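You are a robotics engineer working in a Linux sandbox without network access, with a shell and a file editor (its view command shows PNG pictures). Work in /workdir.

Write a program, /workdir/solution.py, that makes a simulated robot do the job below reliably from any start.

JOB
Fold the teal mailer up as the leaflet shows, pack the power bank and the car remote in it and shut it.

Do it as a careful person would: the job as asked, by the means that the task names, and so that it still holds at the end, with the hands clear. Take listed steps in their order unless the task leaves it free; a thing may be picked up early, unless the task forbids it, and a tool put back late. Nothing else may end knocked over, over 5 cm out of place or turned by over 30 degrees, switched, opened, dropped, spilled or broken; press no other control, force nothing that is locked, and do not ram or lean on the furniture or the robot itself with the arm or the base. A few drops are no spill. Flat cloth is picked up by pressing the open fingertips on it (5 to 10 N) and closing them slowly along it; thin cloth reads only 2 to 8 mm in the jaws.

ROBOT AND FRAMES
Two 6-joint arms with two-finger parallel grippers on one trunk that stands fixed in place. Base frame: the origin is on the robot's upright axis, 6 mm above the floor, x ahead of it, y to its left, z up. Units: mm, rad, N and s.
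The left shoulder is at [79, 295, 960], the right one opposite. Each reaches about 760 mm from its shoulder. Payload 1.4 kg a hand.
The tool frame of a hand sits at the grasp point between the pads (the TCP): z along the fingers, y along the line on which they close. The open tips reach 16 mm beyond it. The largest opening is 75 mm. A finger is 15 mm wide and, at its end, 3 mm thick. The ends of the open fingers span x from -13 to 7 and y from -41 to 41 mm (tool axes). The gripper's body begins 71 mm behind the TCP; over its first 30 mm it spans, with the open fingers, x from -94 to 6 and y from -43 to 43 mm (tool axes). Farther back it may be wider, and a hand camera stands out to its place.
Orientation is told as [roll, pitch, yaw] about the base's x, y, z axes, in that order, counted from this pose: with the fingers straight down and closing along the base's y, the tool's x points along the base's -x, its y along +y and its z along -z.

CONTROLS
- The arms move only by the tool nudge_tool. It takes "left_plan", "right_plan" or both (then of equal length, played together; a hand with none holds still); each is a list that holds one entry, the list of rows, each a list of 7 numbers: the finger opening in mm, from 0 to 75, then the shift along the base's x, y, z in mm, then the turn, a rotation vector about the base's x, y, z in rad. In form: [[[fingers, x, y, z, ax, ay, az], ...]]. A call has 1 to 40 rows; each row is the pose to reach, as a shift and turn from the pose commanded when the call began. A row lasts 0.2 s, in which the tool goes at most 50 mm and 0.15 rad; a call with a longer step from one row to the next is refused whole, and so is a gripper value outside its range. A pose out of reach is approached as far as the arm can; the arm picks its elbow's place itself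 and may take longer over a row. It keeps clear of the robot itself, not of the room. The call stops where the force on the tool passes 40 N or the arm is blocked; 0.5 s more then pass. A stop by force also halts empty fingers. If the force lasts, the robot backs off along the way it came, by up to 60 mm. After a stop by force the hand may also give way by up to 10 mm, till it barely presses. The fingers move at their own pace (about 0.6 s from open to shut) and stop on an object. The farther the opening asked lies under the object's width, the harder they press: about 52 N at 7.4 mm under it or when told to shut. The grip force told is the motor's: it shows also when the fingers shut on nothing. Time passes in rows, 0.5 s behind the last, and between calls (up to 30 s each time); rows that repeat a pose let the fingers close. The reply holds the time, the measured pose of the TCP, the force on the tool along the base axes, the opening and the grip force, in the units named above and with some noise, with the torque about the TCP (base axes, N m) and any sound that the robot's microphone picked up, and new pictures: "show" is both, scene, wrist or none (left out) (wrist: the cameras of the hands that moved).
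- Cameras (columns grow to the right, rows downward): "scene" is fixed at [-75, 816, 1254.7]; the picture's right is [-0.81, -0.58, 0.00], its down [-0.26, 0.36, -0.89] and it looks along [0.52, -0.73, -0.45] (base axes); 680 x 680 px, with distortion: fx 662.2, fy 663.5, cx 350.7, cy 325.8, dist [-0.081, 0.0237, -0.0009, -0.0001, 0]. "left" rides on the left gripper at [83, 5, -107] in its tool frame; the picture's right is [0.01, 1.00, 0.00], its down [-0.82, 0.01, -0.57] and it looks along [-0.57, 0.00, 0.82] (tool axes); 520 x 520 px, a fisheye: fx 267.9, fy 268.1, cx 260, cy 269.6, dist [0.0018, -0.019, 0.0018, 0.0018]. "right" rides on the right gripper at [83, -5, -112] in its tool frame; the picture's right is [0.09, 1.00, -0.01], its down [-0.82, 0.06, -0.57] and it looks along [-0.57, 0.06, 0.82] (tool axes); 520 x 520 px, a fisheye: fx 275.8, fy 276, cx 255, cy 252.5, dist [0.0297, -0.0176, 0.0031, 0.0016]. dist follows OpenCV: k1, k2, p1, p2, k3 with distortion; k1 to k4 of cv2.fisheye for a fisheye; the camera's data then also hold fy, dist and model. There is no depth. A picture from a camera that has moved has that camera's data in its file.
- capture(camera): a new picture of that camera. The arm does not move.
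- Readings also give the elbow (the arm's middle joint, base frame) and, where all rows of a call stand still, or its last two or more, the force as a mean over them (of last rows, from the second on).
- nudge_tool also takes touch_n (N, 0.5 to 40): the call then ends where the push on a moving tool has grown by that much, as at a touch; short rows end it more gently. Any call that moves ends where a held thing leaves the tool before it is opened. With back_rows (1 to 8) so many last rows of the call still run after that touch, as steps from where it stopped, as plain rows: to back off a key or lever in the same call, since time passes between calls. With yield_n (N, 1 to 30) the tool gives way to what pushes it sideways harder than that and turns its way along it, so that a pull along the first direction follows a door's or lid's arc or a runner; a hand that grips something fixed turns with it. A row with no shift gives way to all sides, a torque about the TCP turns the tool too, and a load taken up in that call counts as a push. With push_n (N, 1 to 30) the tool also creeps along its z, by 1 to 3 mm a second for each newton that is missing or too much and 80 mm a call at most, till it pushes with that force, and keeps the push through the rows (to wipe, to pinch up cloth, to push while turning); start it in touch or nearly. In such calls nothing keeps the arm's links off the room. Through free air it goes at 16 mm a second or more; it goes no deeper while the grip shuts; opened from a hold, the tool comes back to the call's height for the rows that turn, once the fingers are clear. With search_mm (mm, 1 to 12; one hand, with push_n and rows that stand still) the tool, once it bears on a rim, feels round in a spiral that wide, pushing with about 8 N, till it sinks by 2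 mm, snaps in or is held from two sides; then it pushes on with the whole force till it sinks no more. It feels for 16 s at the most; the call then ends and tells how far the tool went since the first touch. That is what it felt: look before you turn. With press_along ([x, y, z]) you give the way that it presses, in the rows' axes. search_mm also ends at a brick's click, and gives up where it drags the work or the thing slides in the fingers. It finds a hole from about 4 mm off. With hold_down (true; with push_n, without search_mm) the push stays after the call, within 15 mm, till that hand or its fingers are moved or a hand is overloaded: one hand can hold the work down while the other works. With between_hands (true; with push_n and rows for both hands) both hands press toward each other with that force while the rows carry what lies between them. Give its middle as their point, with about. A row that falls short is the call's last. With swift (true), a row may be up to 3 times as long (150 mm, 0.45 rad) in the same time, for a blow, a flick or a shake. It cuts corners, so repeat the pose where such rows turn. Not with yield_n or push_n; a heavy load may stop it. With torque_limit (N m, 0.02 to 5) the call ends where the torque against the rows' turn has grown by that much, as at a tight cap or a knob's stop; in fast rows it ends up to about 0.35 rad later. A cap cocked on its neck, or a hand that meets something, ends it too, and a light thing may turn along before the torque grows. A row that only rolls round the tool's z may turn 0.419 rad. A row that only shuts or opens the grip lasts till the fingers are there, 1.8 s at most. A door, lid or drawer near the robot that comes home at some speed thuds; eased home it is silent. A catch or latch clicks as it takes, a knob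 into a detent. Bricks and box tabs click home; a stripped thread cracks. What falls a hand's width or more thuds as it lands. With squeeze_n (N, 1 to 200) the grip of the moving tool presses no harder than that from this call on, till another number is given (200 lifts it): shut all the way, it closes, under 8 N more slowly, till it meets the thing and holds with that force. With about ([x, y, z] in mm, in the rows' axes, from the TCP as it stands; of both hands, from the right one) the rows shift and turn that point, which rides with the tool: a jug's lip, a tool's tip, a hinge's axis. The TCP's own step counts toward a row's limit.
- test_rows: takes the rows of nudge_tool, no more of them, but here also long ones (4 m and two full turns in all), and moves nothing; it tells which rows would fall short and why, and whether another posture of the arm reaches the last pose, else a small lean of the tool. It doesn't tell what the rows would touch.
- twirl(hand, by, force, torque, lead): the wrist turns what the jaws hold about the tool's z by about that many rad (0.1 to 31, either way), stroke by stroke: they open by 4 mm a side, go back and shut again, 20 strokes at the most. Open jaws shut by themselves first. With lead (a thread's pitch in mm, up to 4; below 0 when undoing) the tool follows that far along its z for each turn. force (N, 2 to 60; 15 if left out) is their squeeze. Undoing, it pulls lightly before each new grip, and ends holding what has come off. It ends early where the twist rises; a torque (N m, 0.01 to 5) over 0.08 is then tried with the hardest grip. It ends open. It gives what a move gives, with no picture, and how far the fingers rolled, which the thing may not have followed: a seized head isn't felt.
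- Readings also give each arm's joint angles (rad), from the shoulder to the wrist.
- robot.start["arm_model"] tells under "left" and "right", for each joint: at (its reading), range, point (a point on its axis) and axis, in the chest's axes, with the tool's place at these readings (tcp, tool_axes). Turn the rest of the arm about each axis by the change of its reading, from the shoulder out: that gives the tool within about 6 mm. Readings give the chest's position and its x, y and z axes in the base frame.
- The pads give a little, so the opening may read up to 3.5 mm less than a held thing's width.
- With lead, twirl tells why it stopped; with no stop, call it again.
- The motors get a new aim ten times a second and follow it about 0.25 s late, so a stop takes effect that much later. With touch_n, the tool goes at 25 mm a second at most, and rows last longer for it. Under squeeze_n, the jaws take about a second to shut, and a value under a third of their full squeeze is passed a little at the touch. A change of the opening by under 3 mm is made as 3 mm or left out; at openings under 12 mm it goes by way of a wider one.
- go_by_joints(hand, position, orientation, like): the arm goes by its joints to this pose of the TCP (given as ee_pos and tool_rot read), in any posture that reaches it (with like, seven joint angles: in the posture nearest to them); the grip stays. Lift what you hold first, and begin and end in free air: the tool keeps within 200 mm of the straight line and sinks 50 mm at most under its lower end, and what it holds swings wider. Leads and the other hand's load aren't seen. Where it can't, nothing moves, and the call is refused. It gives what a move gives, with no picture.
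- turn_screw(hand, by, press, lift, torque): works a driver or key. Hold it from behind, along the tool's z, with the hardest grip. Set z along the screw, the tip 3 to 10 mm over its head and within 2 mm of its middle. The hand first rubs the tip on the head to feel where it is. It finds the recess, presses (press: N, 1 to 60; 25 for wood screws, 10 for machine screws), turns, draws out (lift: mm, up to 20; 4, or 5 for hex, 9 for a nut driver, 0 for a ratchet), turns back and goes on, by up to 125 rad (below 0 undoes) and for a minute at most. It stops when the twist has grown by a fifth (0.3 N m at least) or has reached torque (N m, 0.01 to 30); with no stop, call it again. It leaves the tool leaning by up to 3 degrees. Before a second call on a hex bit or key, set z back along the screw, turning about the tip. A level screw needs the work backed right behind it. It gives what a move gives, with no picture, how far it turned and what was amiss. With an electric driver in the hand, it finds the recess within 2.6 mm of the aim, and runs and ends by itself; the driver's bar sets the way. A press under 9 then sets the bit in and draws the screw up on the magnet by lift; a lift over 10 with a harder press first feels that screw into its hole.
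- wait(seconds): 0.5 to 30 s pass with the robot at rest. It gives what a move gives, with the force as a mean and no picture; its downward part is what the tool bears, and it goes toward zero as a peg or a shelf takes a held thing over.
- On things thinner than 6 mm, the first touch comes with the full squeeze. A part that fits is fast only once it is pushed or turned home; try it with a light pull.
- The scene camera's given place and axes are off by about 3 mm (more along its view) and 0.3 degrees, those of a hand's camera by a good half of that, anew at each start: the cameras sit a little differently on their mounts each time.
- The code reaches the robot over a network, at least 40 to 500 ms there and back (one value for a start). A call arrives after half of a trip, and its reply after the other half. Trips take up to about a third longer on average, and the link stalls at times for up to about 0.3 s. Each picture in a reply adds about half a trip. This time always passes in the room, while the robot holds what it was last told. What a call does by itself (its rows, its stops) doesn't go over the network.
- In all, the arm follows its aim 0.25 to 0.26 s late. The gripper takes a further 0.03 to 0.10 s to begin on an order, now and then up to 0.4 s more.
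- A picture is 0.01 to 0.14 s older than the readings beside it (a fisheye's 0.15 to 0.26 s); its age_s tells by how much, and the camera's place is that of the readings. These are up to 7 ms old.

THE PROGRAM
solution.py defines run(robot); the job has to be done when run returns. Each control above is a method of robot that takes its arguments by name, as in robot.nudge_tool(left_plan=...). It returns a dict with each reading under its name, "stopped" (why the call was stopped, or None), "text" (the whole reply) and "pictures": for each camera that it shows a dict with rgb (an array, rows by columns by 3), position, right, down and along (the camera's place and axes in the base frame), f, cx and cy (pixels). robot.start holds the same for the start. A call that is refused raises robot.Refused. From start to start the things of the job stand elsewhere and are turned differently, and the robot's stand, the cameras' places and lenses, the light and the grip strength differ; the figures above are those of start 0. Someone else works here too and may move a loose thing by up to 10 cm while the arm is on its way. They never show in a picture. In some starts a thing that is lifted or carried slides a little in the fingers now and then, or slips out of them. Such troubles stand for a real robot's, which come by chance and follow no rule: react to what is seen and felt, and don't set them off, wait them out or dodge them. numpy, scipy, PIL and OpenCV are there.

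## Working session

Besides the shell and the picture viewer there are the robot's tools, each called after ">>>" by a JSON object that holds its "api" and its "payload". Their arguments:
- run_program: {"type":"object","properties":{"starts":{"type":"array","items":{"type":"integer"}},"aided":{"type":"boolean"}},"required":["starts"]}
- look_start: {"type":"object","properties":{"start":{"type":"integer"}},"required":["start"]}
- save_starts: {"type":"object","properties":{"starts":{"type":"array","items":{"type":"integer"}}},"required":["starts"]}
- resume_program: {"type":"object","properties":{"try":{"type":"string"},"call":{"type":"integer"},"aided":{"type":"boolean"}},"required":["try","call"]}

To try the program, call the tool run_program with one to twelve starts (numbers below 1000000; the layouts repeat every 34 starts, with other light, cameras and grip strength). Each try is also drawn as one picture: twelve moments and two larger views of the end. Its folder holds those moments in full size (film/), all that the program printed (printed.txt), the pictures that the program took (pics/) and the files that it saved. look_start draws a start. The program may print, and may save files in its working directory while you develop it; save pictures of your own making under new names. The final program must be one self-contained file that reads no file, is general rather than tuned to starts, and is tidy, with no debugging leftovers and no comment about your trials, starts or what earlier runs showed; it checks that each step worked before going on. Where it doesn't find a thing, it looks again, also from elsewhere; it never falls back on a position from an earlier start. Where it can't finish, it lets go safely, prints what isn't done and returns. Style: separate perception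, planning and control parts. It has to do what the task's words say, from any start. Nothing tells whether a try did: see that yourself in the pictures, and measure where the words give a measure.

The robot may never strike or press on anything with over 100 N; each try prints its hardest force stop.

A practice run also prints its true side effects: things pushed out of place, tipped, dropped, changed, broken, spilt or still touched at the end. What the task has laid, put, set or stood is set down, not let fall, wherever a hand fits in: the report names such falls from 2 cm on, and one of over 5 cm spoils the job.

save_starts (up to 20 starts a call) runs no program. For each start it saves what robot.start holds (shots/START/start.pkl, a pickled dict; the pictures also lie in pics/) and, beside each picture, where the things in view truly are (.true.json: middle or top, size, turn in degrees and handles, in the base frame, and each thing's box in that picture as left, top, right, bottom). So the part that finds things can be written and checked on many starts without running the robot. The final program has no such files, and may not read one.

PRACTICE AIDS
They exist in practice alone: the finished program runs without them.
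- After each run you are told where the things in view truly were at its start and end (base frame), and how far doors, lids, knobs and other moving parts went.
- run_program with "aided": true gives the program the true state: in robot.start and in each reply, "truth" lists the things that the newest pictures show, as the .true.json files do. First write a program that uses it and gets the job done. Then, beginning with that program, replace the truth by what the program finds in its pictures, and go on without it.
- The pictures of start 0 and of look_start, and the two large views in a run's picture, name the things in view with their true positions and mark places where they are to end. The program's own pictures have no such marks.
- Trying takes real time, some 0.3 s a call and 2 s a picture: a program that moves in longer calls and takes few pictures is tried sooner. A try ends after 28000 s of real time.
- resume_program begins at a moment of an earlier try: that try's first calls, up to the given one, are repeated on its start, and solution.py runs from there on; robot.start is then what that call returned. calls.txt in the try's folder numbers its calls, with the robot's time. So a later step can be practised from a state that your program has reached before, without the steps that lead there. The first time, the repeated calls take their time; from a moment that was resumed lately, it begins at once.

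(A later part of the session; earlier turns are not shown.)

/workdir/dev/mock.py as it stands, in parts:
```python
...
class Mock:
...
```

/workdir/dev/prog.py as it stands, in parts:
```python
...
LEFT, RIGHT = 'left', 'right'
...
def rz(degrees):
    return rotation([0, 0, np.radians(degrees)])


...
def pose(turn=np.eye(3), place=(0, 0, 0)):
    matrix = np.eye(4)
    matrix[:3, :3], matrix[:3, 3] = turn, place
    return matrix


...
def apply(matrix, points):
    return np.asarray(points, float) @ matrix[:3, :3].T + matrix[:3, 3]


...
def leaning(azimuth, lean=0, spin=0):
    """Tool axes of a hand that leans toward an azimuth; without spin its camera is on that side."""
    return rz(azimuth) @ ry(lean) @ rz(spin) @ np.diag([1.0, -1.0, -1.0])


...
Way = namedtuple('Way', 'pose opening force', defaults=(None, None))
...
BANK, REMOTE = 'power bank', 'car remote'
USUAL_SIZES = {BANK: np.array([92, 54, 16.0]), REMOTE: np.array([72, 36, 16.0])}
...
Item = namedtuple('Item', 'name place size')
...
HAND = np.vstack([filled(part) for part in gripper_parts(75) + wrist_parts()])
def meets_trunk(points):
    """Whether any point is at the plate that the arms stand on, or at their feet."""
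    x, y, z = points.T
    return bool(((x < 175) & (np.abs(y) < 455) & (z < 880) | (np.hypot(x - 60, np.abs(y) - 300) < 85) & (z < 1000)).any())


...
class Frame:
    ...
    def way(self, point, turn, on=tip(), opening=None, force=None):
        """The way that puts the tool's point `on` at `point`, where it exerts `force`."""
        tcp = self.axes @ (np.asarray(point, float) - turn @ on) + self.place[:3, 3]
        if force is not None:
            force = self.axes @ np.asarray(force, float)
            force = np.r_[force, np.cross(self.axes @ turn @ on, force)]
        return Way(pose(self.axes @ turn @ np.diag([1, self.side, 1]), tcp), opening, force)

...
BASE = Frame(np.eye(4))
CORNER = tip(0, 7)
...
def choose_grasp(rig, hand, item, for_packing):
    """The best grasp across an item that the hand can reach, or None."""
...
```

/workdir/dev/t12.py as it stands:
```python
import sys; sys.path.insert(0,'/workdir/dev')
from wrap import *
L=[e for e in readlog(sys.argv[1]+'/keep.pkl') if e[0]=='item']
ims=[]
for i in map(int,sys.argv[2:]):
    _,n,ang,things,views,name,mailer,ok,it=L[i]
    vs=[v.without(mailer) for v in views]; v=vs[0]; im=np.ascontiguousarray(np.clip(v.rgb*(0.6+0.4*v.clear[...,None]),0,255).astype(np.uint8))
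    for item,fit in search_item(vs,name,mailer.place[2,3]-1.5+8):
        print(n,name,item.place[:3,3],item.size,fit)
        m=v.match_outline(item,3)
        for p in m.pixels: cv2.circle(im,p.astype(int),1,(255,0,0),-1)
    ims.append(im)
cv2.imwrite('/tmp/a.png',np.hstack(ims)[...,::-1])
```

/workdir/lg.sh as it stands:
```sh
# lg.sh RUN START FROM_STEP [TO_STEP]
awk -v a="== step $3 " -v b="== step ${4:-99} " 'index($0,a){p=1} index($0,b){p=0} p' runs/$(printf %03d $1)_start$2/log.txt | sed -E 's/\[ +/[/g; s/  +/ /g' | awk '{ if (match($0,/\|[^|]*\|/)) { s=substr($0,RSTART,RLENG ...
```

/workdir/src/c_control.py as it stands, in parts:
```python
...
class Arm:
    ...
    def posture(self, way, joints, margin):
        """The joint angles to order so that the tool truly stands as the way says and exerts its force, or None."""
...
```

```bash
cd /workdir; bash lg.sh 83 12 8 | tail -n +22 | head -16 | cut -c1-150; bash lg.sh 83 12 1 2 | cut -c1-150; bash lg.sh 83 30 1 2 | head -14 | cut -c1-150; python3 - <<'EOF'
import sys; sys.path.insert(0,'/workdir/dev')
from wrap import *
import mock
for n in range(34):
    m=mock.Mock(n); g=m.g; o=[]
    for k in USUAL_SIZES:
        t=m.T.get(k)
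        if not t: o.append('?'); continue
        it=Item(k,pose(rz(t['yaw']),t['centre']),np.array(t['size'])); h=LEFT if t['centre'][1]>0 else RIGHT
        a,b=choose_grasp(g,h,it,True),choose_grasp(g,h,it,False)
        o.append('%d,%d,%d:%s'%(*t['centre'][:2],t['yaw'],'P' if a else 'g' if b else 'NONE'))
    print(n,*o,end=' | ')
EOF
```

```text
272 reach_for+15 r e[1 -1 -2] F[0 -1 0] o75/0 
 ITEM power bank [257.7 -282. ] 162 [85.4 50.1] ([265.0, -281.0, 750.0], 162.0, [85.0, 50.0, 17.0], 0)
== SAYS Trying again, as the power bank is not to be reached
274 retreat+9 l e[-1 0 -1] F[0 1 1] o63/0 
275 retreat+9 l e[-1 1 -2] F[0 -2 -1] o63/0 
276 retreat+9 l e[-1 0 -1] F[0 1 1] o63/0 
277 retreat+9 r e[0 0 -1] F[-2 1 0] o75/0 
278 retreat+9 r e[2 0 -3] F[0 0 -1] o75/0 
279 retreat+9 r e[2 0 -2] F[-1 2 0] o75/0 
280 persist+5 l e[-2 -1 -1] F[0 1 1] o63/0 r e[2 0 -2] F[1 -1 -1] o75/0 
 SEEN 0s [466.9 9. ] -90.0
283 pack+1 l e[-1 1 -2] F[1 -2 -1] o63/0 r e[1 0 -2] F[0 0 0] o75/0 
== SAYS Trying again, as the power bank is not to be reached
284 retreat+9 l e[-1 0 -1] F[1 0 0] o75/0 
285 retreat+9 l e[0 0 -2] F[0 -1 -2] o75/0 
286 retreat+9 l e[-1 0 0] F[0 0 1] o75/0 
== step 1 clear the table around it
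69 clear_space+3 l e[0 0 0] F[0 0 -1] o0/42 r e[1 0 0] F[-2 0 -1] o0/42 |392 65 y-2|
70 look_again_for+2 r e[0 1 0] F[1 0 1] o75/0 
 ITEM power bank [262.2 -285.4] 161 [94.3 55.3] ([265.0, -281.0, 750.0], 162.0, [85.0, 50.0, 17.0], 0)
72 clear_space+3 l e[1 0 0] F[-2 -1 -1] o0/42 r e[1 1 0] F[-3 2 -2] o75/0 
73 look_again_for+2 l e[0 0 0] F[0 0 2] o75/0 
 ITEM car remote [331.2 497.4] 160 [73.1 36.6] ([344.0, 495.0, 749.0], -21.0, [73.0, 37.0, 16.0], 0)
75 clear_space+8 l e[0 -1 1] F[1 0 0] o75/0 r e[1 1 0] F[-1 1 0] o75/0 
== step 1 clear the table around it
59 clear_space+3 l e[0 -1 -2] F[0 2 1] o0/41 r e[2 2 1] F[0 3 1] o0/43 |313 40 y-96|
60 look_again_for+2 r e[2 0 1] F[0 -1 0] o75/0 
 ITEM power bank [407.4 -261.5] -106 [94.8 55.7] ([409.0, -264.0, 743.0], -106.0, [95.0, 56.0, 16.0], 0)
62 reach_for+15 r e[-1 0 0] F[0 1 0] o75/0 
 ITEM power bank NOT SEEN ([409.0, -264.0, 743.0], -106.0, [95.0, 56.0, 16.0], 0)
64 look_again_for+2 r e[0 1 0] F[1 0 -1] o75/0 
 ITEM power bank [407.4 -260. ] -105 [95. 55.7] ([409.0, -264.0, 743.0], -106.0, [95.0, 56.0, 16.0], 0)
66 reach_for+15 r e[0 0 0] F[-1 -1 1] o75/0 
 ITEM power bank [407.8 -264.1] -103 [98. 57.5] ([409.0, -264.0, 743.0], -106.0, [95.0, 56.0, 16.0], 0)
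68 reach_for+15 r e[0 1 0] F[0 -2 1] o75/0 
 ITEM power bank [407.5 -262.1] -104 [98.3 57.7] ([409.0, -264.0, 743.0], -106.0, [95.0, 56.0, 16.0], 0)
70 pick_up+1 r e[-1 1 1] F[0 0 0] o75/0 
71 pick_up+2 r e[0 1 1] F[-1 0 1] o55/56 
0 431,468,-153:P 590,-259,85:P | 1 342,-346,-149:P 591,182,-10:P | 2 560,312,-114:P 600,-445,50:P | 3 441,-447,-145:P 339,217,-136:P | 4 497,-446,-175:P 377,178,-160:P | 5 459,-326,-155:P 280,311,70:P | 6 446,-158,70:P 319,436,101:P | 7 430,204,85:P 296,-424,-146:P | 8 525,120,105:P 231,-407,-144:g | 9 389,336,144:P 431,-344,91:P | 10 436,426,-3:P 549,-157,153:P | 11 374,-301,-148:P 405,512,1:P | 12 265,-281,162:g 344,495,-21:P | 13 532,-329,23:P 450,233,-4:P | 14 296,-270,-100:P 466,353,82:P | 15 358,375,-124:P 547,-147,-63:P | 16 471,-195,57:P 646,318,-163:P | 17 403,-304,-73:P 359,314,103:P | 18 492,-294,32:P 536,402,82:P | 19 560,-249,-36:P 273,292,-99:P | 20 423,-146,-139:P 358,444,-146:P | 21 620,270,-110:P 635,-188,14:P | 22 547,-272,104:P 282,168,119:P | 23 454,348,74:P 379,-298,-83:P | 24 349,-383,38:P 441,245,-68:P | 25 421,354,137:P 502,-339,106:P | 26 665,-206,52:P 368,492,138:P | 27 521,287,-98:P 495,-349,-1:P | 28 457,319,37:P 655,-404,133:P | 29 437,336,-125:P 357,-288,155:P | 30 409,-264,-106:P 449,328,-91:P | 31 298,537,26:P 407,-184,139:P | 32 333,-458,61:P 396,190,-18:P | 33 441,305,73:P 449,-358,-71:P | 
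```

```bash
cd /workdir && cat > dev/t15.py <<'EOF'
"""map of grasp feasibility for the bank: per cell, how many of 12 yaws have no grasp"""
import sys; sys.path.insert(0,'/workdir/dev')
from wrap import *
import mock
g=mock.Mock(12).g
from multiprocessing import Pool
def cell(p): return sum(choose_grasp(g,RIGHT,Item(BANK,pose(rz(a),[p[0],-p[1],745]),USUAL_SIZES[BANK]),False) is None for a in range(0,180,15))
if __name__=='__main__':
    ys=range(100,601,100); print('    ',*['%3d'%y for y in ys])
    for x in (200,230,260,290,350,600,660,720): print(x,':',*['%3d'%n for n in Pool(2).map(cell,[(x,y) for y in ys])])
EOF
time OMP_NUM_THREADS=1 python3 dev/t15.py; python3 - <<'EOF'
import sys; sys.path.insert(0,'/workdir/dev')
from wrap import *
import mock
np.set_printoptions(precision=2)
g=mock.Mock(12).g; A=g.arms[RIGHT]; print(A.limits.T, A.points[0])
for x in (230,258):
  for lean in (35,25,15,5,-8,-20,-32,-45):
    w=BASE.way([x,-282,746],leaning(162,lean),CORNER); h=Way(w.pose@pose(place=[-7,0,-35]))
    print(x,lean,[(A.posture(k,np.array([0,.8,1.3,.8,1.57,0]),-.15),meets_trunk(apply(k.pose,HAND))) for k in (w,h)])
EOF
python3 dev/t12.py runs/083_start30 1 3 2>&1 | cut -c1-100
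```

```text
     100 200 300 400 500 600
200 :  12  12  12  12   2   0
230 :   4   5   5   4   0   0
260 :   1   1   1   1   0   0
290 :   0   0   0   0   0   0
350 :   0   0   0   0   0   0
600 :   0   0   0   0   0   1
660 :   1   0   0   0   1   2
720 :   3   2   1   2   3   8
[[-2.58 -1.54  0.03 -1.54  0.03 -2.06]
 [ 3.02  2.06  3.05  1.54  3.11  2.06]] [  60.  -300.   919.1]
230 35 [(array([ 0.33, -0.15,  3.13, -0.35,  1.92,  0.55]), True), (array([ 0.41, -0.59,  3.07,  0.18,  1.96,  0.63]), True)]
230 25 [(array([ 0.19, -0.1 ,  2.98, -0.13,  1.78,  0.47]), True), (array([ 0.22, -0.38,  2.93,  0.22,  1.79,  0.5 ]), True)]
230 15 [(array([0.1 , 0.02, 2.82, 0.06, 1.68, 0.4 ]), True), (array([ 0.11, -0.18,  2.77,  0.31,  1.68,  0.41]), True)]
230 5 [(array([0.04, 0.17, 2.66, 0.23, 1.6 , 0.35]), True), (array([0.03, 0.03, 2.59, 0.44, 1.6 , 0.34]), True)]
230 -8 [(array([-0.02,  0.38,  2.44,  0.46,  1.53,  0.29]), True), (array([-0.04,  0.28,  2.36,  0.63,  1.53,  0.28]), False)]
230 -20 [(array([-0.06,  0.57,  2.24,  0.67,  1.48,  0.24]), True), (array([-0.07,  0.52,  2.14,  0.82,  1.49,  0.23]), False)]
230 -32 [(array([-0.08,  0.78,  2.03,  0.88,  1.45,  0.2 ]), False), (array([-0.1 ,  0.75,  1.91,  1.03,  1.46,  0.18]), False)]
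230 -45 [(array([-0.1 ,  1.  ,  1.8 ,  1.11,  1.42,  0.15]), False), (array([-0.12,  1.01,  1.65,  1.26,  1.43,  0.14]), False)]
258 35 [(array([ 0.26, -0.02,  3.03, -0.4 ,  1.89,  0.49]), True), (array([ 0.32, -0.38,  3.  ,  0.  ,  1.92,  0.55]), True)]
258 25 [(array([ 0.16,  0.02,  2.88, -0.14,  1.77,  0.44]), True), (array([ 0.19, -0.23,  2.84,  0.14,  1.77,  0.46]), True)]
258 15 [(array([0.09, 0.12, 2.71, 0.07, 1.67, 0.39]), True), (array([ 0.09, -0.06,  2.67,  0.29,  1.67,  0.39]), True)]
258 5 [(array([0.03, 0.25, 2.54, 0.27, 1.6 , 0.34]), True), (array([0.03, 0.13, 2.48, 0.45, 1.6 , 0.34]), True)]
258 -8 [(array([-0.02,  0.45,  2.32,  0.51,  1.53,  0.29]), True), (array([-0.03,  0.37,  2.24,  0.67,  1.53,  0.28]), False)]
258 -20 [(array([-0.05,  0.64,  2.1 ,  0.74,  1.48,  0.25]), False), (array([-0.07,  0.59,  2.  ,  0.88,  1.49,  0.23]), False)]
258 -32 [(array([-0.08,  0.84,  1.89,  0.96,  1.45,  0.2 ]), False), (array([-0.09,  0.83,  1.76,  1.1 ,  1.45,  0.19]), False)]
258 -45 [(array([-0.09,  1.06,  1.65,  1.21,  1.41,  0.16]), False), (array([-0.11,  1.08,  1.48,  1.35,  1.43,  0.15]), False)]
63 power bank [ 407.5 -264.   746.1] [97.7 57.4 16. ] 0.6987951807228916
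63 power bank [ 407.6 -263.8  746.1] [97.5 57.2 16. ] 0.6746987951807228
63 power bank [ 407.4 -263.9  746.1] [98.  57.5 16. ] 0.6626506024096386
63 power bank [ 689.5 -180.5  746.1] [89.8 52.7 16. ] 0.4935064935064935
63 power bank [ 721. -214.  746.] [93.7 55.  16. ] 0.1125
67 power bank [ 407.8 -264.1  746.1] [98.  57.5 16. ] 0.7951807228915663
67 power bank [ 407.7 -264.1  746.1] [98.  57.5 16. ] 0.7469879518072289
67 power bank [ 407.6 -264.2  746.1] [98.1 57.6 16. ] 0.7469879518072289
67 power bank [ 689.8 -180.8  746.1] [90.5 53.1 16. ] 0.44155844155844154
real	0m59.802s
user	1m44.948s
sys	0m0.108s
```

View /tmp/a.png

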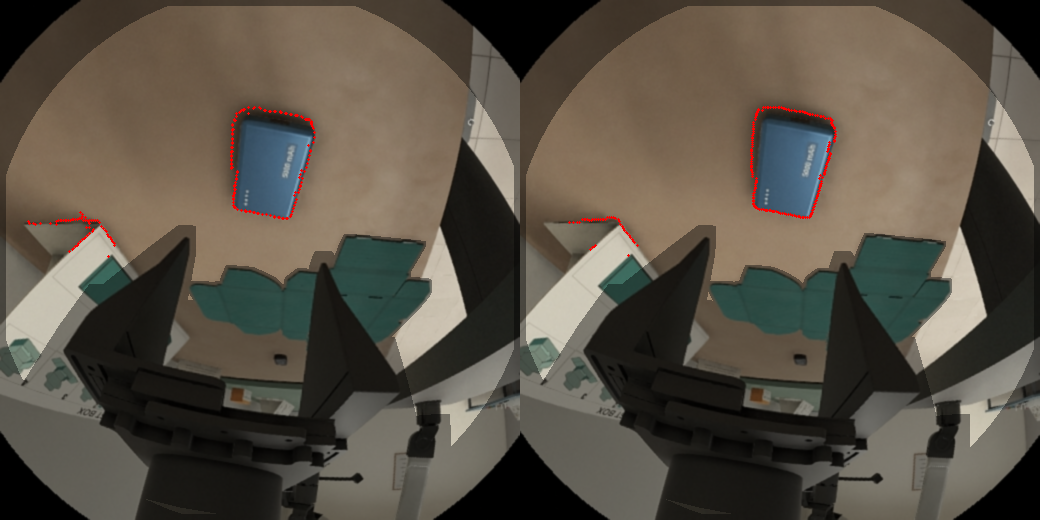

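```bash
cd /workdir && wc -l src/*.py && cat src/a_geometry.py src/b_shapes.py
```

```text
  127 src/a_geometry.py
  151 src/b_shapes.py
  198 src/c_control.py
  374 src/d_perception.py
   91 src/e_eyes.py
  386 src/f_planning.py
  566 src/g_job.py
 1893 total
"""Fold the teal mailer, pack the power bank and the car remote in it, and shut it.

Lengths are in mm, forces in N, and angles in degrees unless they belong to a joint or a rotation vector.
"""
import contextlib
import copy
import itertools
import re
from collections import namedtuple
from functools import partial

import cv2
import numpy as np
from scipy import ndimage, spatial

LEFT, RIGHT = 'left', 'right'
HANDS = (LEFT, RIGHT)
OUTWARD = {LEFT: 1, RIGHT: -1}
UP = np.array([0.0, 0.0, 1.0])
DOWN = -UP


class Trouble(Exception):
    """A step could not be done."""


class NotSeen(Trouble):
    """The pictures do not show what was looked for."""


class Dropped(Trouble):
    """The fingers do not hold what they should."""


class Halted(Trouble):
    """A move could not be planned or did not run to its end."""


# ================================================================ geometry

def rotation(vector):
    return cv2.Rodrigues(np.asarray(vector, float))[0]


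def rotvec(matrix):
    axis = np.array([matrix[2, 1] - matrix[1, 2], matrix[0, 2] - matrix[2, 0], matrix[1, 0] - matrix[0, 1]]) / 2
    sine, cosine = np.linalg.norm(axis), (np.trace(matrix) - 1) / 2
    if cosine < -0.99:
        return cv2.Rodrigues(np.ascontiguousarray(matrix))[0].ravel()
    return axis * (np.arctan2(sine, cosine) / sine if sine > 1e-9 else 1.0)


def rx(degrees):
    return rotation([np.radians(degrees), 0, 0])


def ry(degrees):
    return rotation([0, np.radians(degrees), 0])


def rz(degrees):
    return rotation([0, 0, np.radians(degrees)])


def sin(degrees):
    return np.sin(np.radians(degrees))


def cos(degrees):
    return np.cos(np.radians(degrees))


def wrap(degrees, period=360):
    return (degrees + period / 2) % period - period / 2


def bearing(vector):
    return np.degrees(np.arctan2(vector[1], vector[0]))


def pose(turn=np.eye(3), place=(0, 0, 0)):
    matrix = np.eye(4)
    matrix[:3, :3], matrix[:3, 3] = turn, place
    return matrix


def inverse(matrix):
    return pose(matrix[:3, :3].T, -matrix[:3, :3].T @ matrix[:3, 3])


def apply(matrix, points):
    return np.asarray(points, float) @ matrix[:3, :3].T + matrix[:3, 3]


def difference(to, start):
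    """Shift and rotation vector, in the common axes, that lead from one pose to another."""
    return np.concatenate([to[:3, 3] - start[:3, 3], rotvec(to[:3, :3] @ start[:3, :3].T)])


def displaced(start, step):
    return pose(rotation(step[3:6]) @ start[:3, :3], start[:3, 3] + step[:3])


def shifted(start, shift):
    return pose(start[:3, :3], start[:3, 3] + shift)


def levelled(tilted, height):
    return pose(rz(bearing(tilted[:, 0])), [*tilted[:2, 3], height])


def leaning(azimuth, lean=0, spin=0):
    """Tool axes of a hand that leans toward an azimuth; without spin its camera is on that side."""
    return rz(azimuth) @ ry(lean) @ rz(spin) @ np.diag([1.0, -1.0, -1.0])


def tip(y=0.0, x=1.7):
    """A point on the end of the fingers, in the tool frame."""
    return np.array([x, y, 16.0])


def corners(xs, ys, zs):
    return np.array([(x, y, z) for x in xs for y in ys for z in zs], float)


# A tool pose to reach, with the finger opening and the wrench that the tool is to exert there.
Way = namedtuple('Way', 'pose opening force', defaults=(None, None))
# ================================================================ shapes
# The mailer's frame has its origin in the middle of the floor panel, x to the box's right and y toward the lid.

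CARD = 3.0
WALL = 58.0
FRONT, BACK, SIDE = -52.5, 52.5, 88.3
EAR, WING, LID, TUCK, TUCK_END = 85.0, 77.5, 110.5, 212.3, 264.0

Panel = namedtuple('Panel', 'parent point axis outline')
Mailer = namedtuple('Mailer', 'place angles')


def blank_panels():
    """Each panel's parent, crease and outline in the flat blank."""
    def whole(half):
        return half + [(-x, y) for x, y in half[::-1]]

    found = {
        'floor': (None, (0, 0), (1, 0), whole([(SIDE, FRONT), (SIDE, BACK)])),
        'front': ('floor', (0, FRONT), (-1, 0),
                  whole([(3, -101), (7, -103.5), (9.2, -106.6), (10, -LID), (EAR, -LID), (EAR, FRONT)])),
        'back': ('floor', (0, BACK), (1, 0), whole([(EAR, BACK), (EAR, LID)])),
        'lid': ('back', (0, LID), (1, 0), whole([(WING, LID), (WING, TUCK)])),
        'tuck': ('lid', (0, TUCK), (1, 0),
                 whole([(72.8, TUCK), (72.8, 243), (71, 251), (67, 257.5), (61, 262), (53, TUCK_END)])),
    }
    ear = [(EAR, 55.5), (131, 55.5), (133.5, 58), (133.5, 92.2), (109, 106.8), (EAR, 108.5)]
    for name, s in ((LEFT, -1), (RIGHT, 1)):
        for part, parent, crease, outline in (
                ('front ear', 'front', EAR, [(x, -y) for x, y in ear[::-1]]),
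                ('back ear', 'back', EAR, ear),
                ('outer', 'floor', SIDE, [(SIDE, -54), (146.3, -54), (146.3, 54), (SIDE, 54)]),
                ('top', name + ' outer', 146.3, [(146.3, -50), (153.2, -50), (153.2, 50), (146.3, 50)]),
                ('inner', name + ' top', 153.2, [(153.2, -49.7), (209.2, -46.7), (209.2, 46.7), (153.2, 49.7)]),
                ('wing', 'lid', WING, [(WING, 112.5), (92, 117.2), (106, 127.6), (117.3, 141.6), (126.2, 156.3),
                                       (126.2, 188.6), (WING, 205.9)])):
            found[name + ' ' + part] = (parent, (s * crease, 0), (0, -s), [(s * x, y) for x, y in outline][::s])
    return {name: Panel(parent, np.r_[point, 0.0], np.r_[axis, 0.0], np.c_[outline, np.zeros(len(outline))])
            for name, (parent, point, axis, outline) in found.items()}


PANELS = blank_panels()
FLAT = dict.fromkeys(PANELS, 0.0)
LATCHED = {'front ear': 90, 'back ear': 90, 'outer': 90, 'top': 80, 'inner': 99}
SHUT = {**dict.fromkeys(PANELS, 90.0), 'floor': 0.0}


def unfold(mailer):
    """For each panel, the transform from the flat blank to where the panel is."""
    placed = {None: mailer.place}
    for name, panel in PANELS.items():
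        turn = rotation(panel.axis * np.radians(mailer.angles[name]))
        placed[name] = placed[panel.parent] @ pose(turn, panel.point - turn @ panel.point)
    return np.array([placed[name] for name in PANELS])


def carried(placed, owners, points):
    """Points of the flat blank, each taken along by the panel that it belongs to."""
    return np.einsum('nij,nj->ni', placed[owners, :3, :3], points) + placed[owners, :3, 3]


def hangs_on(name, crease):
    return name is not None and (name == crease or hangs_on(PANELS[name].parent, crease))


class Blank:
    """The flat blank as a raster of panel numbers, and as points on its faces and along its panels' rims."""

    CELL, HALF = 0.5, 600

    def __init__(self):
        self.raster = np.full((2 * self.HALF, 2 * self.HALF), -1, np.int16)
        rims = []
        for number, panel in enumerate(PANELS.values()):
            cv2.fillPoly(self.raster, [self.cells(panel.outline)], number)
            for start, end in zip(panel.outline, np.roll(panel.outline, -1, axis=0)):
                length = np.linalg.norm(end - start)
                along = (end - start) / length
                if length > 7:
                    rims += [(number, start + along * distance, along)
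                             for distance in np.linspace(2.5, length - 2.5, int(length / 5) + 1)]
        self.rim_owners, self.rim, self.along = map(np.array, zip(*rims))
        self.outward = np.cross(self.along, UP)
        self.creased = self.panel_at(self.rim + 0.8 * self.outward) >= 0
        grid = corners(np.arange(-210, 211, 4), np.arange(-110, 265, 4), [0])
        self.face = grid[self.panel_at(grid) >= 0]
        self.face_owners = self.panel_at(self.face)

    def cells(self, points):
        return np.clip(np.round(points[..., :2] / self.CELL) + self.HALF, 0, 2 * self.HALF - 1).astype(np.int32)

    def panel_at(self, points):
        cells = self.cells(points)
        return self.raster[cells[..., 1], cells[..., 0]]

    def first_hit(self, placed, points):
        """Where the rays from the origin through the points first meet a panel, as a share of the way to them."""
        turns = placed[:, :3, :3]
        eyes, rays = -placed[:, None, :3, 3] @ turns, points @ turns
        share = -eyes[..., 2] / (rays[..., 2] + 1e-12)
        met = self.panel_at(eyes + rays * share[..., None]) == np.arange(len(placed))[:, None]
        return np.where(met & (share > 0), share, np.inf).min(axis=0)


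BLANK = Blank()

BANK, REMOTE = 'power bank', 'car remote'
USUAL_SIZES = {BANK: np.array([92, 54, 16.0]), REMOTE: np.array([72, 36, 16.0])}
CORNER_RADII = {BANK: 4, REMOTE: 9}

# An item's frame has its origin in the item's middle and x along its length.
Item = namedtuple('Item', 'name place size')


def item_hull(item):
    """Points of an item's rounded surface, as shares of its size."""
    half, radius = item.size / 2, CORNER_RADII[item.name]
    octant = np.array([half - [radius, radius, drop] + (radius - inset) * np.array([cos(angle), sin(angle), 0])
                       for angle in (0, 30, 60, 90) for inset, drop in ((0, 3), (0.9, 0.9), (3, 0))])
    return (octant[:, None] * corners(*[(-1, 1)] * 3)).reshape(-1, 3) / item.size


def mailer_parts(mailer):
    return [apply(placed, panel.outline) for placed, panel in zip(unfold(mailer), PANELS.values())]


def gripper_parts(opening):
    """Corner points of the convex parts of a gripper, in its tool frame."""
    finger = np.array([(7, 0, 16), (-4, 0, 16), (7, 3, 16), (-4, 3, 16), (7, 0, -53), (7, 21, -53), (7, 20, -41),
                       (-55, 0, -31), (-55, 14, -31), (-55, 21, -53)]) + [0, opening / 2, 0]
    return [finger, finger * [1, -1, 1], corners((-98, 8), (-62, 62), (-42, -100))]


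def wrist_parts():
    """Corner points of the wrist and of the camera on its boom, in the tool frame."""
    return [corners((-115, 27), (-70, 70), (-125, -270)), corners((-85, 105), (-25, 25), (-85, -135))]


def filled(part):
    """Points throughout a convex part."""
    blend = np.linspace(0, 1, 6)[:, None, None, None]
    return (part[:, None] * blend + part * (1 - blend)).reshape(-1, 3)


HAND = np.vstack([filled(part) for part in gripper_parts(75) + wrist_parts()])


def meets_trunk(points):
    """Whether any point is at the plate that the arms stand on, or at their feet."""
    x, y, z = points.T
    return bool(((x < 175) & (np.abs(y) < 455) & (z < 880) | (np.hypot(x - 60, np.abs(y) - 300) < 85) & (z < 1000)).any())
```

```bash
cd /workdir && cat src/c_control.py
```

```text
# ================================================================ control

class Arm:
    """Kinematics of one arm, with the errors that separate its true pose from the one it reads."""

    JOINTS = [0, 1, 3, 4, 5, 6]
    STIFFNESS = np.array([400, 400, 400, 14, 14, 10]) * 1e3

    def __init__(self, model, chest):
        self.zero = np.array(model['at'])[self.JOINTS]
        self.limits = np.array(model['range'])[self.JOINTS]
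        self.points = np.array(model['point'])[self.JOINTS] + chest
        axes = np.array(model['axis'])[self.JOINTS]
        self.axes = axes / np.linalg.norm(axes, axis=1, keepdims=True)
        u, _, v = np.linalg.svd(np.array(model['tool_axes']).T)
        self.tool = pose(u @ v, np.array(model['tcp']) + chest)
        self.errors = np.zeros(17)

    @staticmethod
    def deviation(joints, errors):
        """True minus read joint angles: six offsets, the sag of four joints under their load, and the wrist's play."""
        upper, fore, hand = np.cumsum(joints[1:4])
        levers = np.sin([upper, fore - 0.24, hand]) * [1, 0.8, 0.3 * np.sin(joints[4])]
        sag = errors[6:9] * np.cumsum(levers[::-1])[::-1] * [0.5, 1, 3] + [0, 0, errors[9] * np.tanh(levers[2] / 0.04)]
        return errors[:6] + [0, *sag, errors[10] * np.cos(hand) * np.cos(joints[4]), 0]

    def mounting(self, errors):
        """The transform from the arm's nominal place to its true one."""
        shoulder = pose(place=self.points[0])
        return displaced(shoulder, errors[11:17]) @ inverse(shoulder)

    def forward(self, joints):
        """The tool's pose, and each joint's point and axis."""
        link, points, axes = np.eye(4), [], []
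        for point, axis, angle in zip(self.points, self.axes, joints - self.zero):
            points.append(apply(link, point))
            axes.append(link[:3, :3] @ axis)
            turn = rotation(axis * angle)
            link = link @ pose(turn, point - turn @ point)
        return link @ self.tool, np.array(points), np.array(axes)

    def linearised(self, joints):
        """The tool's pose and its Jacobian."""
        tool, points, axes = self.forward(joints)
        return tool, np.vstack([np.cross(axes, tool[:3, 3] - points).T, axes.T])

    def solve(self, goal, joints):
        """Joint angles for a pose, or None."""
        weight = np.array([1, 1, 1, 200, 200, 200.0])
        for _ in range(30):
            tool, jacobian = self.linearised(joints)
            error, jacobian = difference(goal, tool) * weight, jacobian * weight[:, None]
            if np.linalg.norm(error) < 0.03:
                return joints
            step = np.linalg.solve(jacobian.T @ jacobian + 10 * np.eye(6), jacobian.T @ error)
            joints = np.clip(joints + step * min(1, 0.4 / np.abs(step).max()), *(self.limits + [-0.15, 0.15]).T)
        return None

    def true_pose(self, joints, errors):
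        return self.mounting(errors) @ self.forward(joints + self.deviation(joints, errors))[0]

    def posture(self, way, joints, margin):
        """The joint angles to order so that the tool truly stands as the way says and exerts its force, or None."""
        true = self.solve(inverse(self.mounting(self.errors)) @ way.pose, joints)
        if true is None:
            return None
        joints = true - self.deviation(true - self.deviation(true, self.errors), self.errors)
        if way.force is not None:
            joints = joints + self.linearised(true)[1].T @ way.force / self.STIFFNESS
        within = (joints > self.limits[:, 0] + margin) & (joints < self.limits[:, 1] - margin)
        return joints if within.all() else None

    def command(self, way, joints):
        """The pose to order and its joint angles; at the edge of the arm's reach the hand leans about its tip."""
        pivot = pose(place=apply(way.pose, tip()))
        across = rz(bearing(pivot[:3, 3] - self.points[0])) @ [0, -1, 0]
        for lean, axis in itertools.product((0, 2, 4, 7, 10, 14, 19, 25), (across, -across, UP, DOWN)):
            leant = pivot @ pose(rotation(axis * np.radians(lean))) @ inverse(pivot) @ way.pose
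            found = self.posture(way._replace(pose=leant), joints, 0.02)
            if found is not None:
                return self.forward(found)[0], found
        raise Halted('%s is out of reach' % way.pose[:3, 3].round())


class Rig:
    """Moves the hands along ways given as true poses in the base frame."""

    MOST_ROWS = 40

    def __init__(self, robot):
        self.robot, self.reply = robot, robot.start
        chest = np.array([0, 0, round(robot.start['chest position'][2])])
        self.arms = {hand: Arm(robot.start['arm_model'][hand], chest) for hand in HANDS}
        self.ordered = {hand: self.read_pose(hand) for hand in HANDS}
        self.jaws = {hand: min(75.0, self.opening(hand)) for hand in HANDS}
        self.clicks = 0

    def read_pose(self, hand):
        roll, pitch, yaw = np.degrees(self.reply[hand + '_tool_rot'])
        return pose(rz(yaw) @ ry(pitch) @ rx(roll) @ leaning(180), self.reply[hand + '_ee_pos'])

    def joints(self, hand):
        """The joint angles, refined by the tool's pose, which reads more steadily."""
        rough = np.array(self.reply[hand + '_joint angles'])[Arm.JOINTS]
        exact = self.arms[hand].solve(self.read_pose(hand), rough)
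        return rough if exact is None else exact

    def true_pose(self, hand):
        return self.arms[hand].true_pose(self.joints(hand), self.arms[hand].errors)

    def opening(self, hand):
        return max(0.0, self.reply[hand + '_opening'])

    def push(self, hand):
        return np.linalg.norm(self.reply[hand + '_force'])

    def picture(self, hand):
        self.reply = {**self.reply, **self.robot.capture(camera=hand)}
        return self.reply['pictures'][hand]

    def reaches(self, hand, ways, margin=0.06):
        joints = np.array([0, 0.8, 1.3, 0.8, 1.57, 0])
        for way in ways:
            joints = self.arms[hand].posture(way, joints, margin)
            if joints is None or meets_trunk(apply(way.pose, HAND)):
                return False
        return True

    def azimuth(self, hand, point):
        """The bearing from a point to a hand's shoulder."""
        return bearing(self.arms[hand].points[0] - point)

    def rows(self, plans, speed, turn):
        """Poses and openings, row by row; the hands pass their n-th ways together."""
        rows = {hand: [(self.ordered[hand], self.jaws[hand])] for hand in plans}
        joints = {hand: self.joints(hand) for hand in plans}
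        for index in range(max(map(len, plans.values()))):
            legs, count = {}, 1
            for hand, ways in plans.items():
                way, (start, opening) = ways[min(index, len(ways) - 1)], rows[hand][-1]
                goal, joints[hand] = self.arms[hand].command(way, joints[hand])
                step = difference(goal, start)
                legs[hand] = start, step, opening, 0 if way.opening is None else way.opening - opening
                count = max(count, np.linalg.norm(step[:3]) / speed, np.linalg.norm(step[3:]) / turn)
            for part in np.linspace(0, 1, int(np.ceil(count)) + 1)[1:]:
                for hand, (start, step, opening, wider) in legs.items():
                    rows[hand].append((displaced(start, step * part), np.clip(opening + wider * part, 0, 75)))
        return {hand: rows[hand][1:] for hand in plans}

    def send(self, rows, options):
        """One call of the robot; gives what cut it short, or None."""
        orders = {hand + '_plan': [[[float(opening), *difference(goal, self.ordered[hand]).tolist()]
                                    for goal, opening in some]] for hand, some in rows.items()}
        try:
            self.reply = self.robot.nudge_tool(**orders, **options)
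        except self.robot.Refused as refusal:
            raise Halted(str(refusal)) from None
        self.clicks += len(re.findall(r'\bclick\b', self.reply['text']))
        for hand, some in rows.items():
            self.ordered[hand], self.jaws[hand] = some[-1]
        trouble = self.reply['stopped'] or next(
            (key + ' ' + str(told) for key, told in self.reply.items() if 'out of reach' in key), None)
        if trouble:
            self.ordered = {hand: self.read_pose(hand) for hand in HANDS}
        return trouble

    def run(self, plans, speed=30, turn=0.12, dwell=0, carrying=False, **options):
        """Follow a list of ways for each hand, at `speed` mm and `turn` rad a row, then stand for `dwell` rows.

        Card that slides off the fingers ends a call like a lost load; unless something is carried, the move goes on.
        """
        rows = {hand: some + some[-1:] * dwell for hand, some in self.rows(plans, speed, turn).items()}
        stops = 0
        while any(rows.values()):
            still = {hand: [(self.ordered[hand], self.jaws[hand])] * max(map(len, rows.values())) for hand in HANDS}
            trouble = self.send({hand: some[:self.MOST_ROWS] for hand, some in rows.items()}, options)
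            options = {}
            if not trouble:
                rows = {hand: some[self.MOST_ROWS:] for hand, some in rows.items()}
                continue
            stops += 1
            slid = re.search(r'row (\d+).*left the tool', trouble)
            if not slid or carrying or stops > 6:
                raise Halted(trouble)
            rows = {hand: self.rejoined(hand, some[int(slid[1]) - 1:] or some[-1:])
                    for hand, some in {**still, **rows}.items()}

    def rejoined(self, hand, rows):
        """The rows, led in from where the hand was stopped."""
        step = difference(rows[0][0], self.ordered[hand])
        return [(displaced(self.ordered[hand], step * part), rows[0][1]) for part in (1 / 3, 2 / 3)] + rows

    def move(self, hand, *ways, **options):
        self.run({hand: ways}, **options)

    def rise(self, hands, height):
        """Take the pressure off the hands where they stand, and lift them."""
        self.run({hand: [Way(shifted(self.true_pose(hand), UP * z)) for z in (1, 12, height)] for hand in hands}, speed=20)
```

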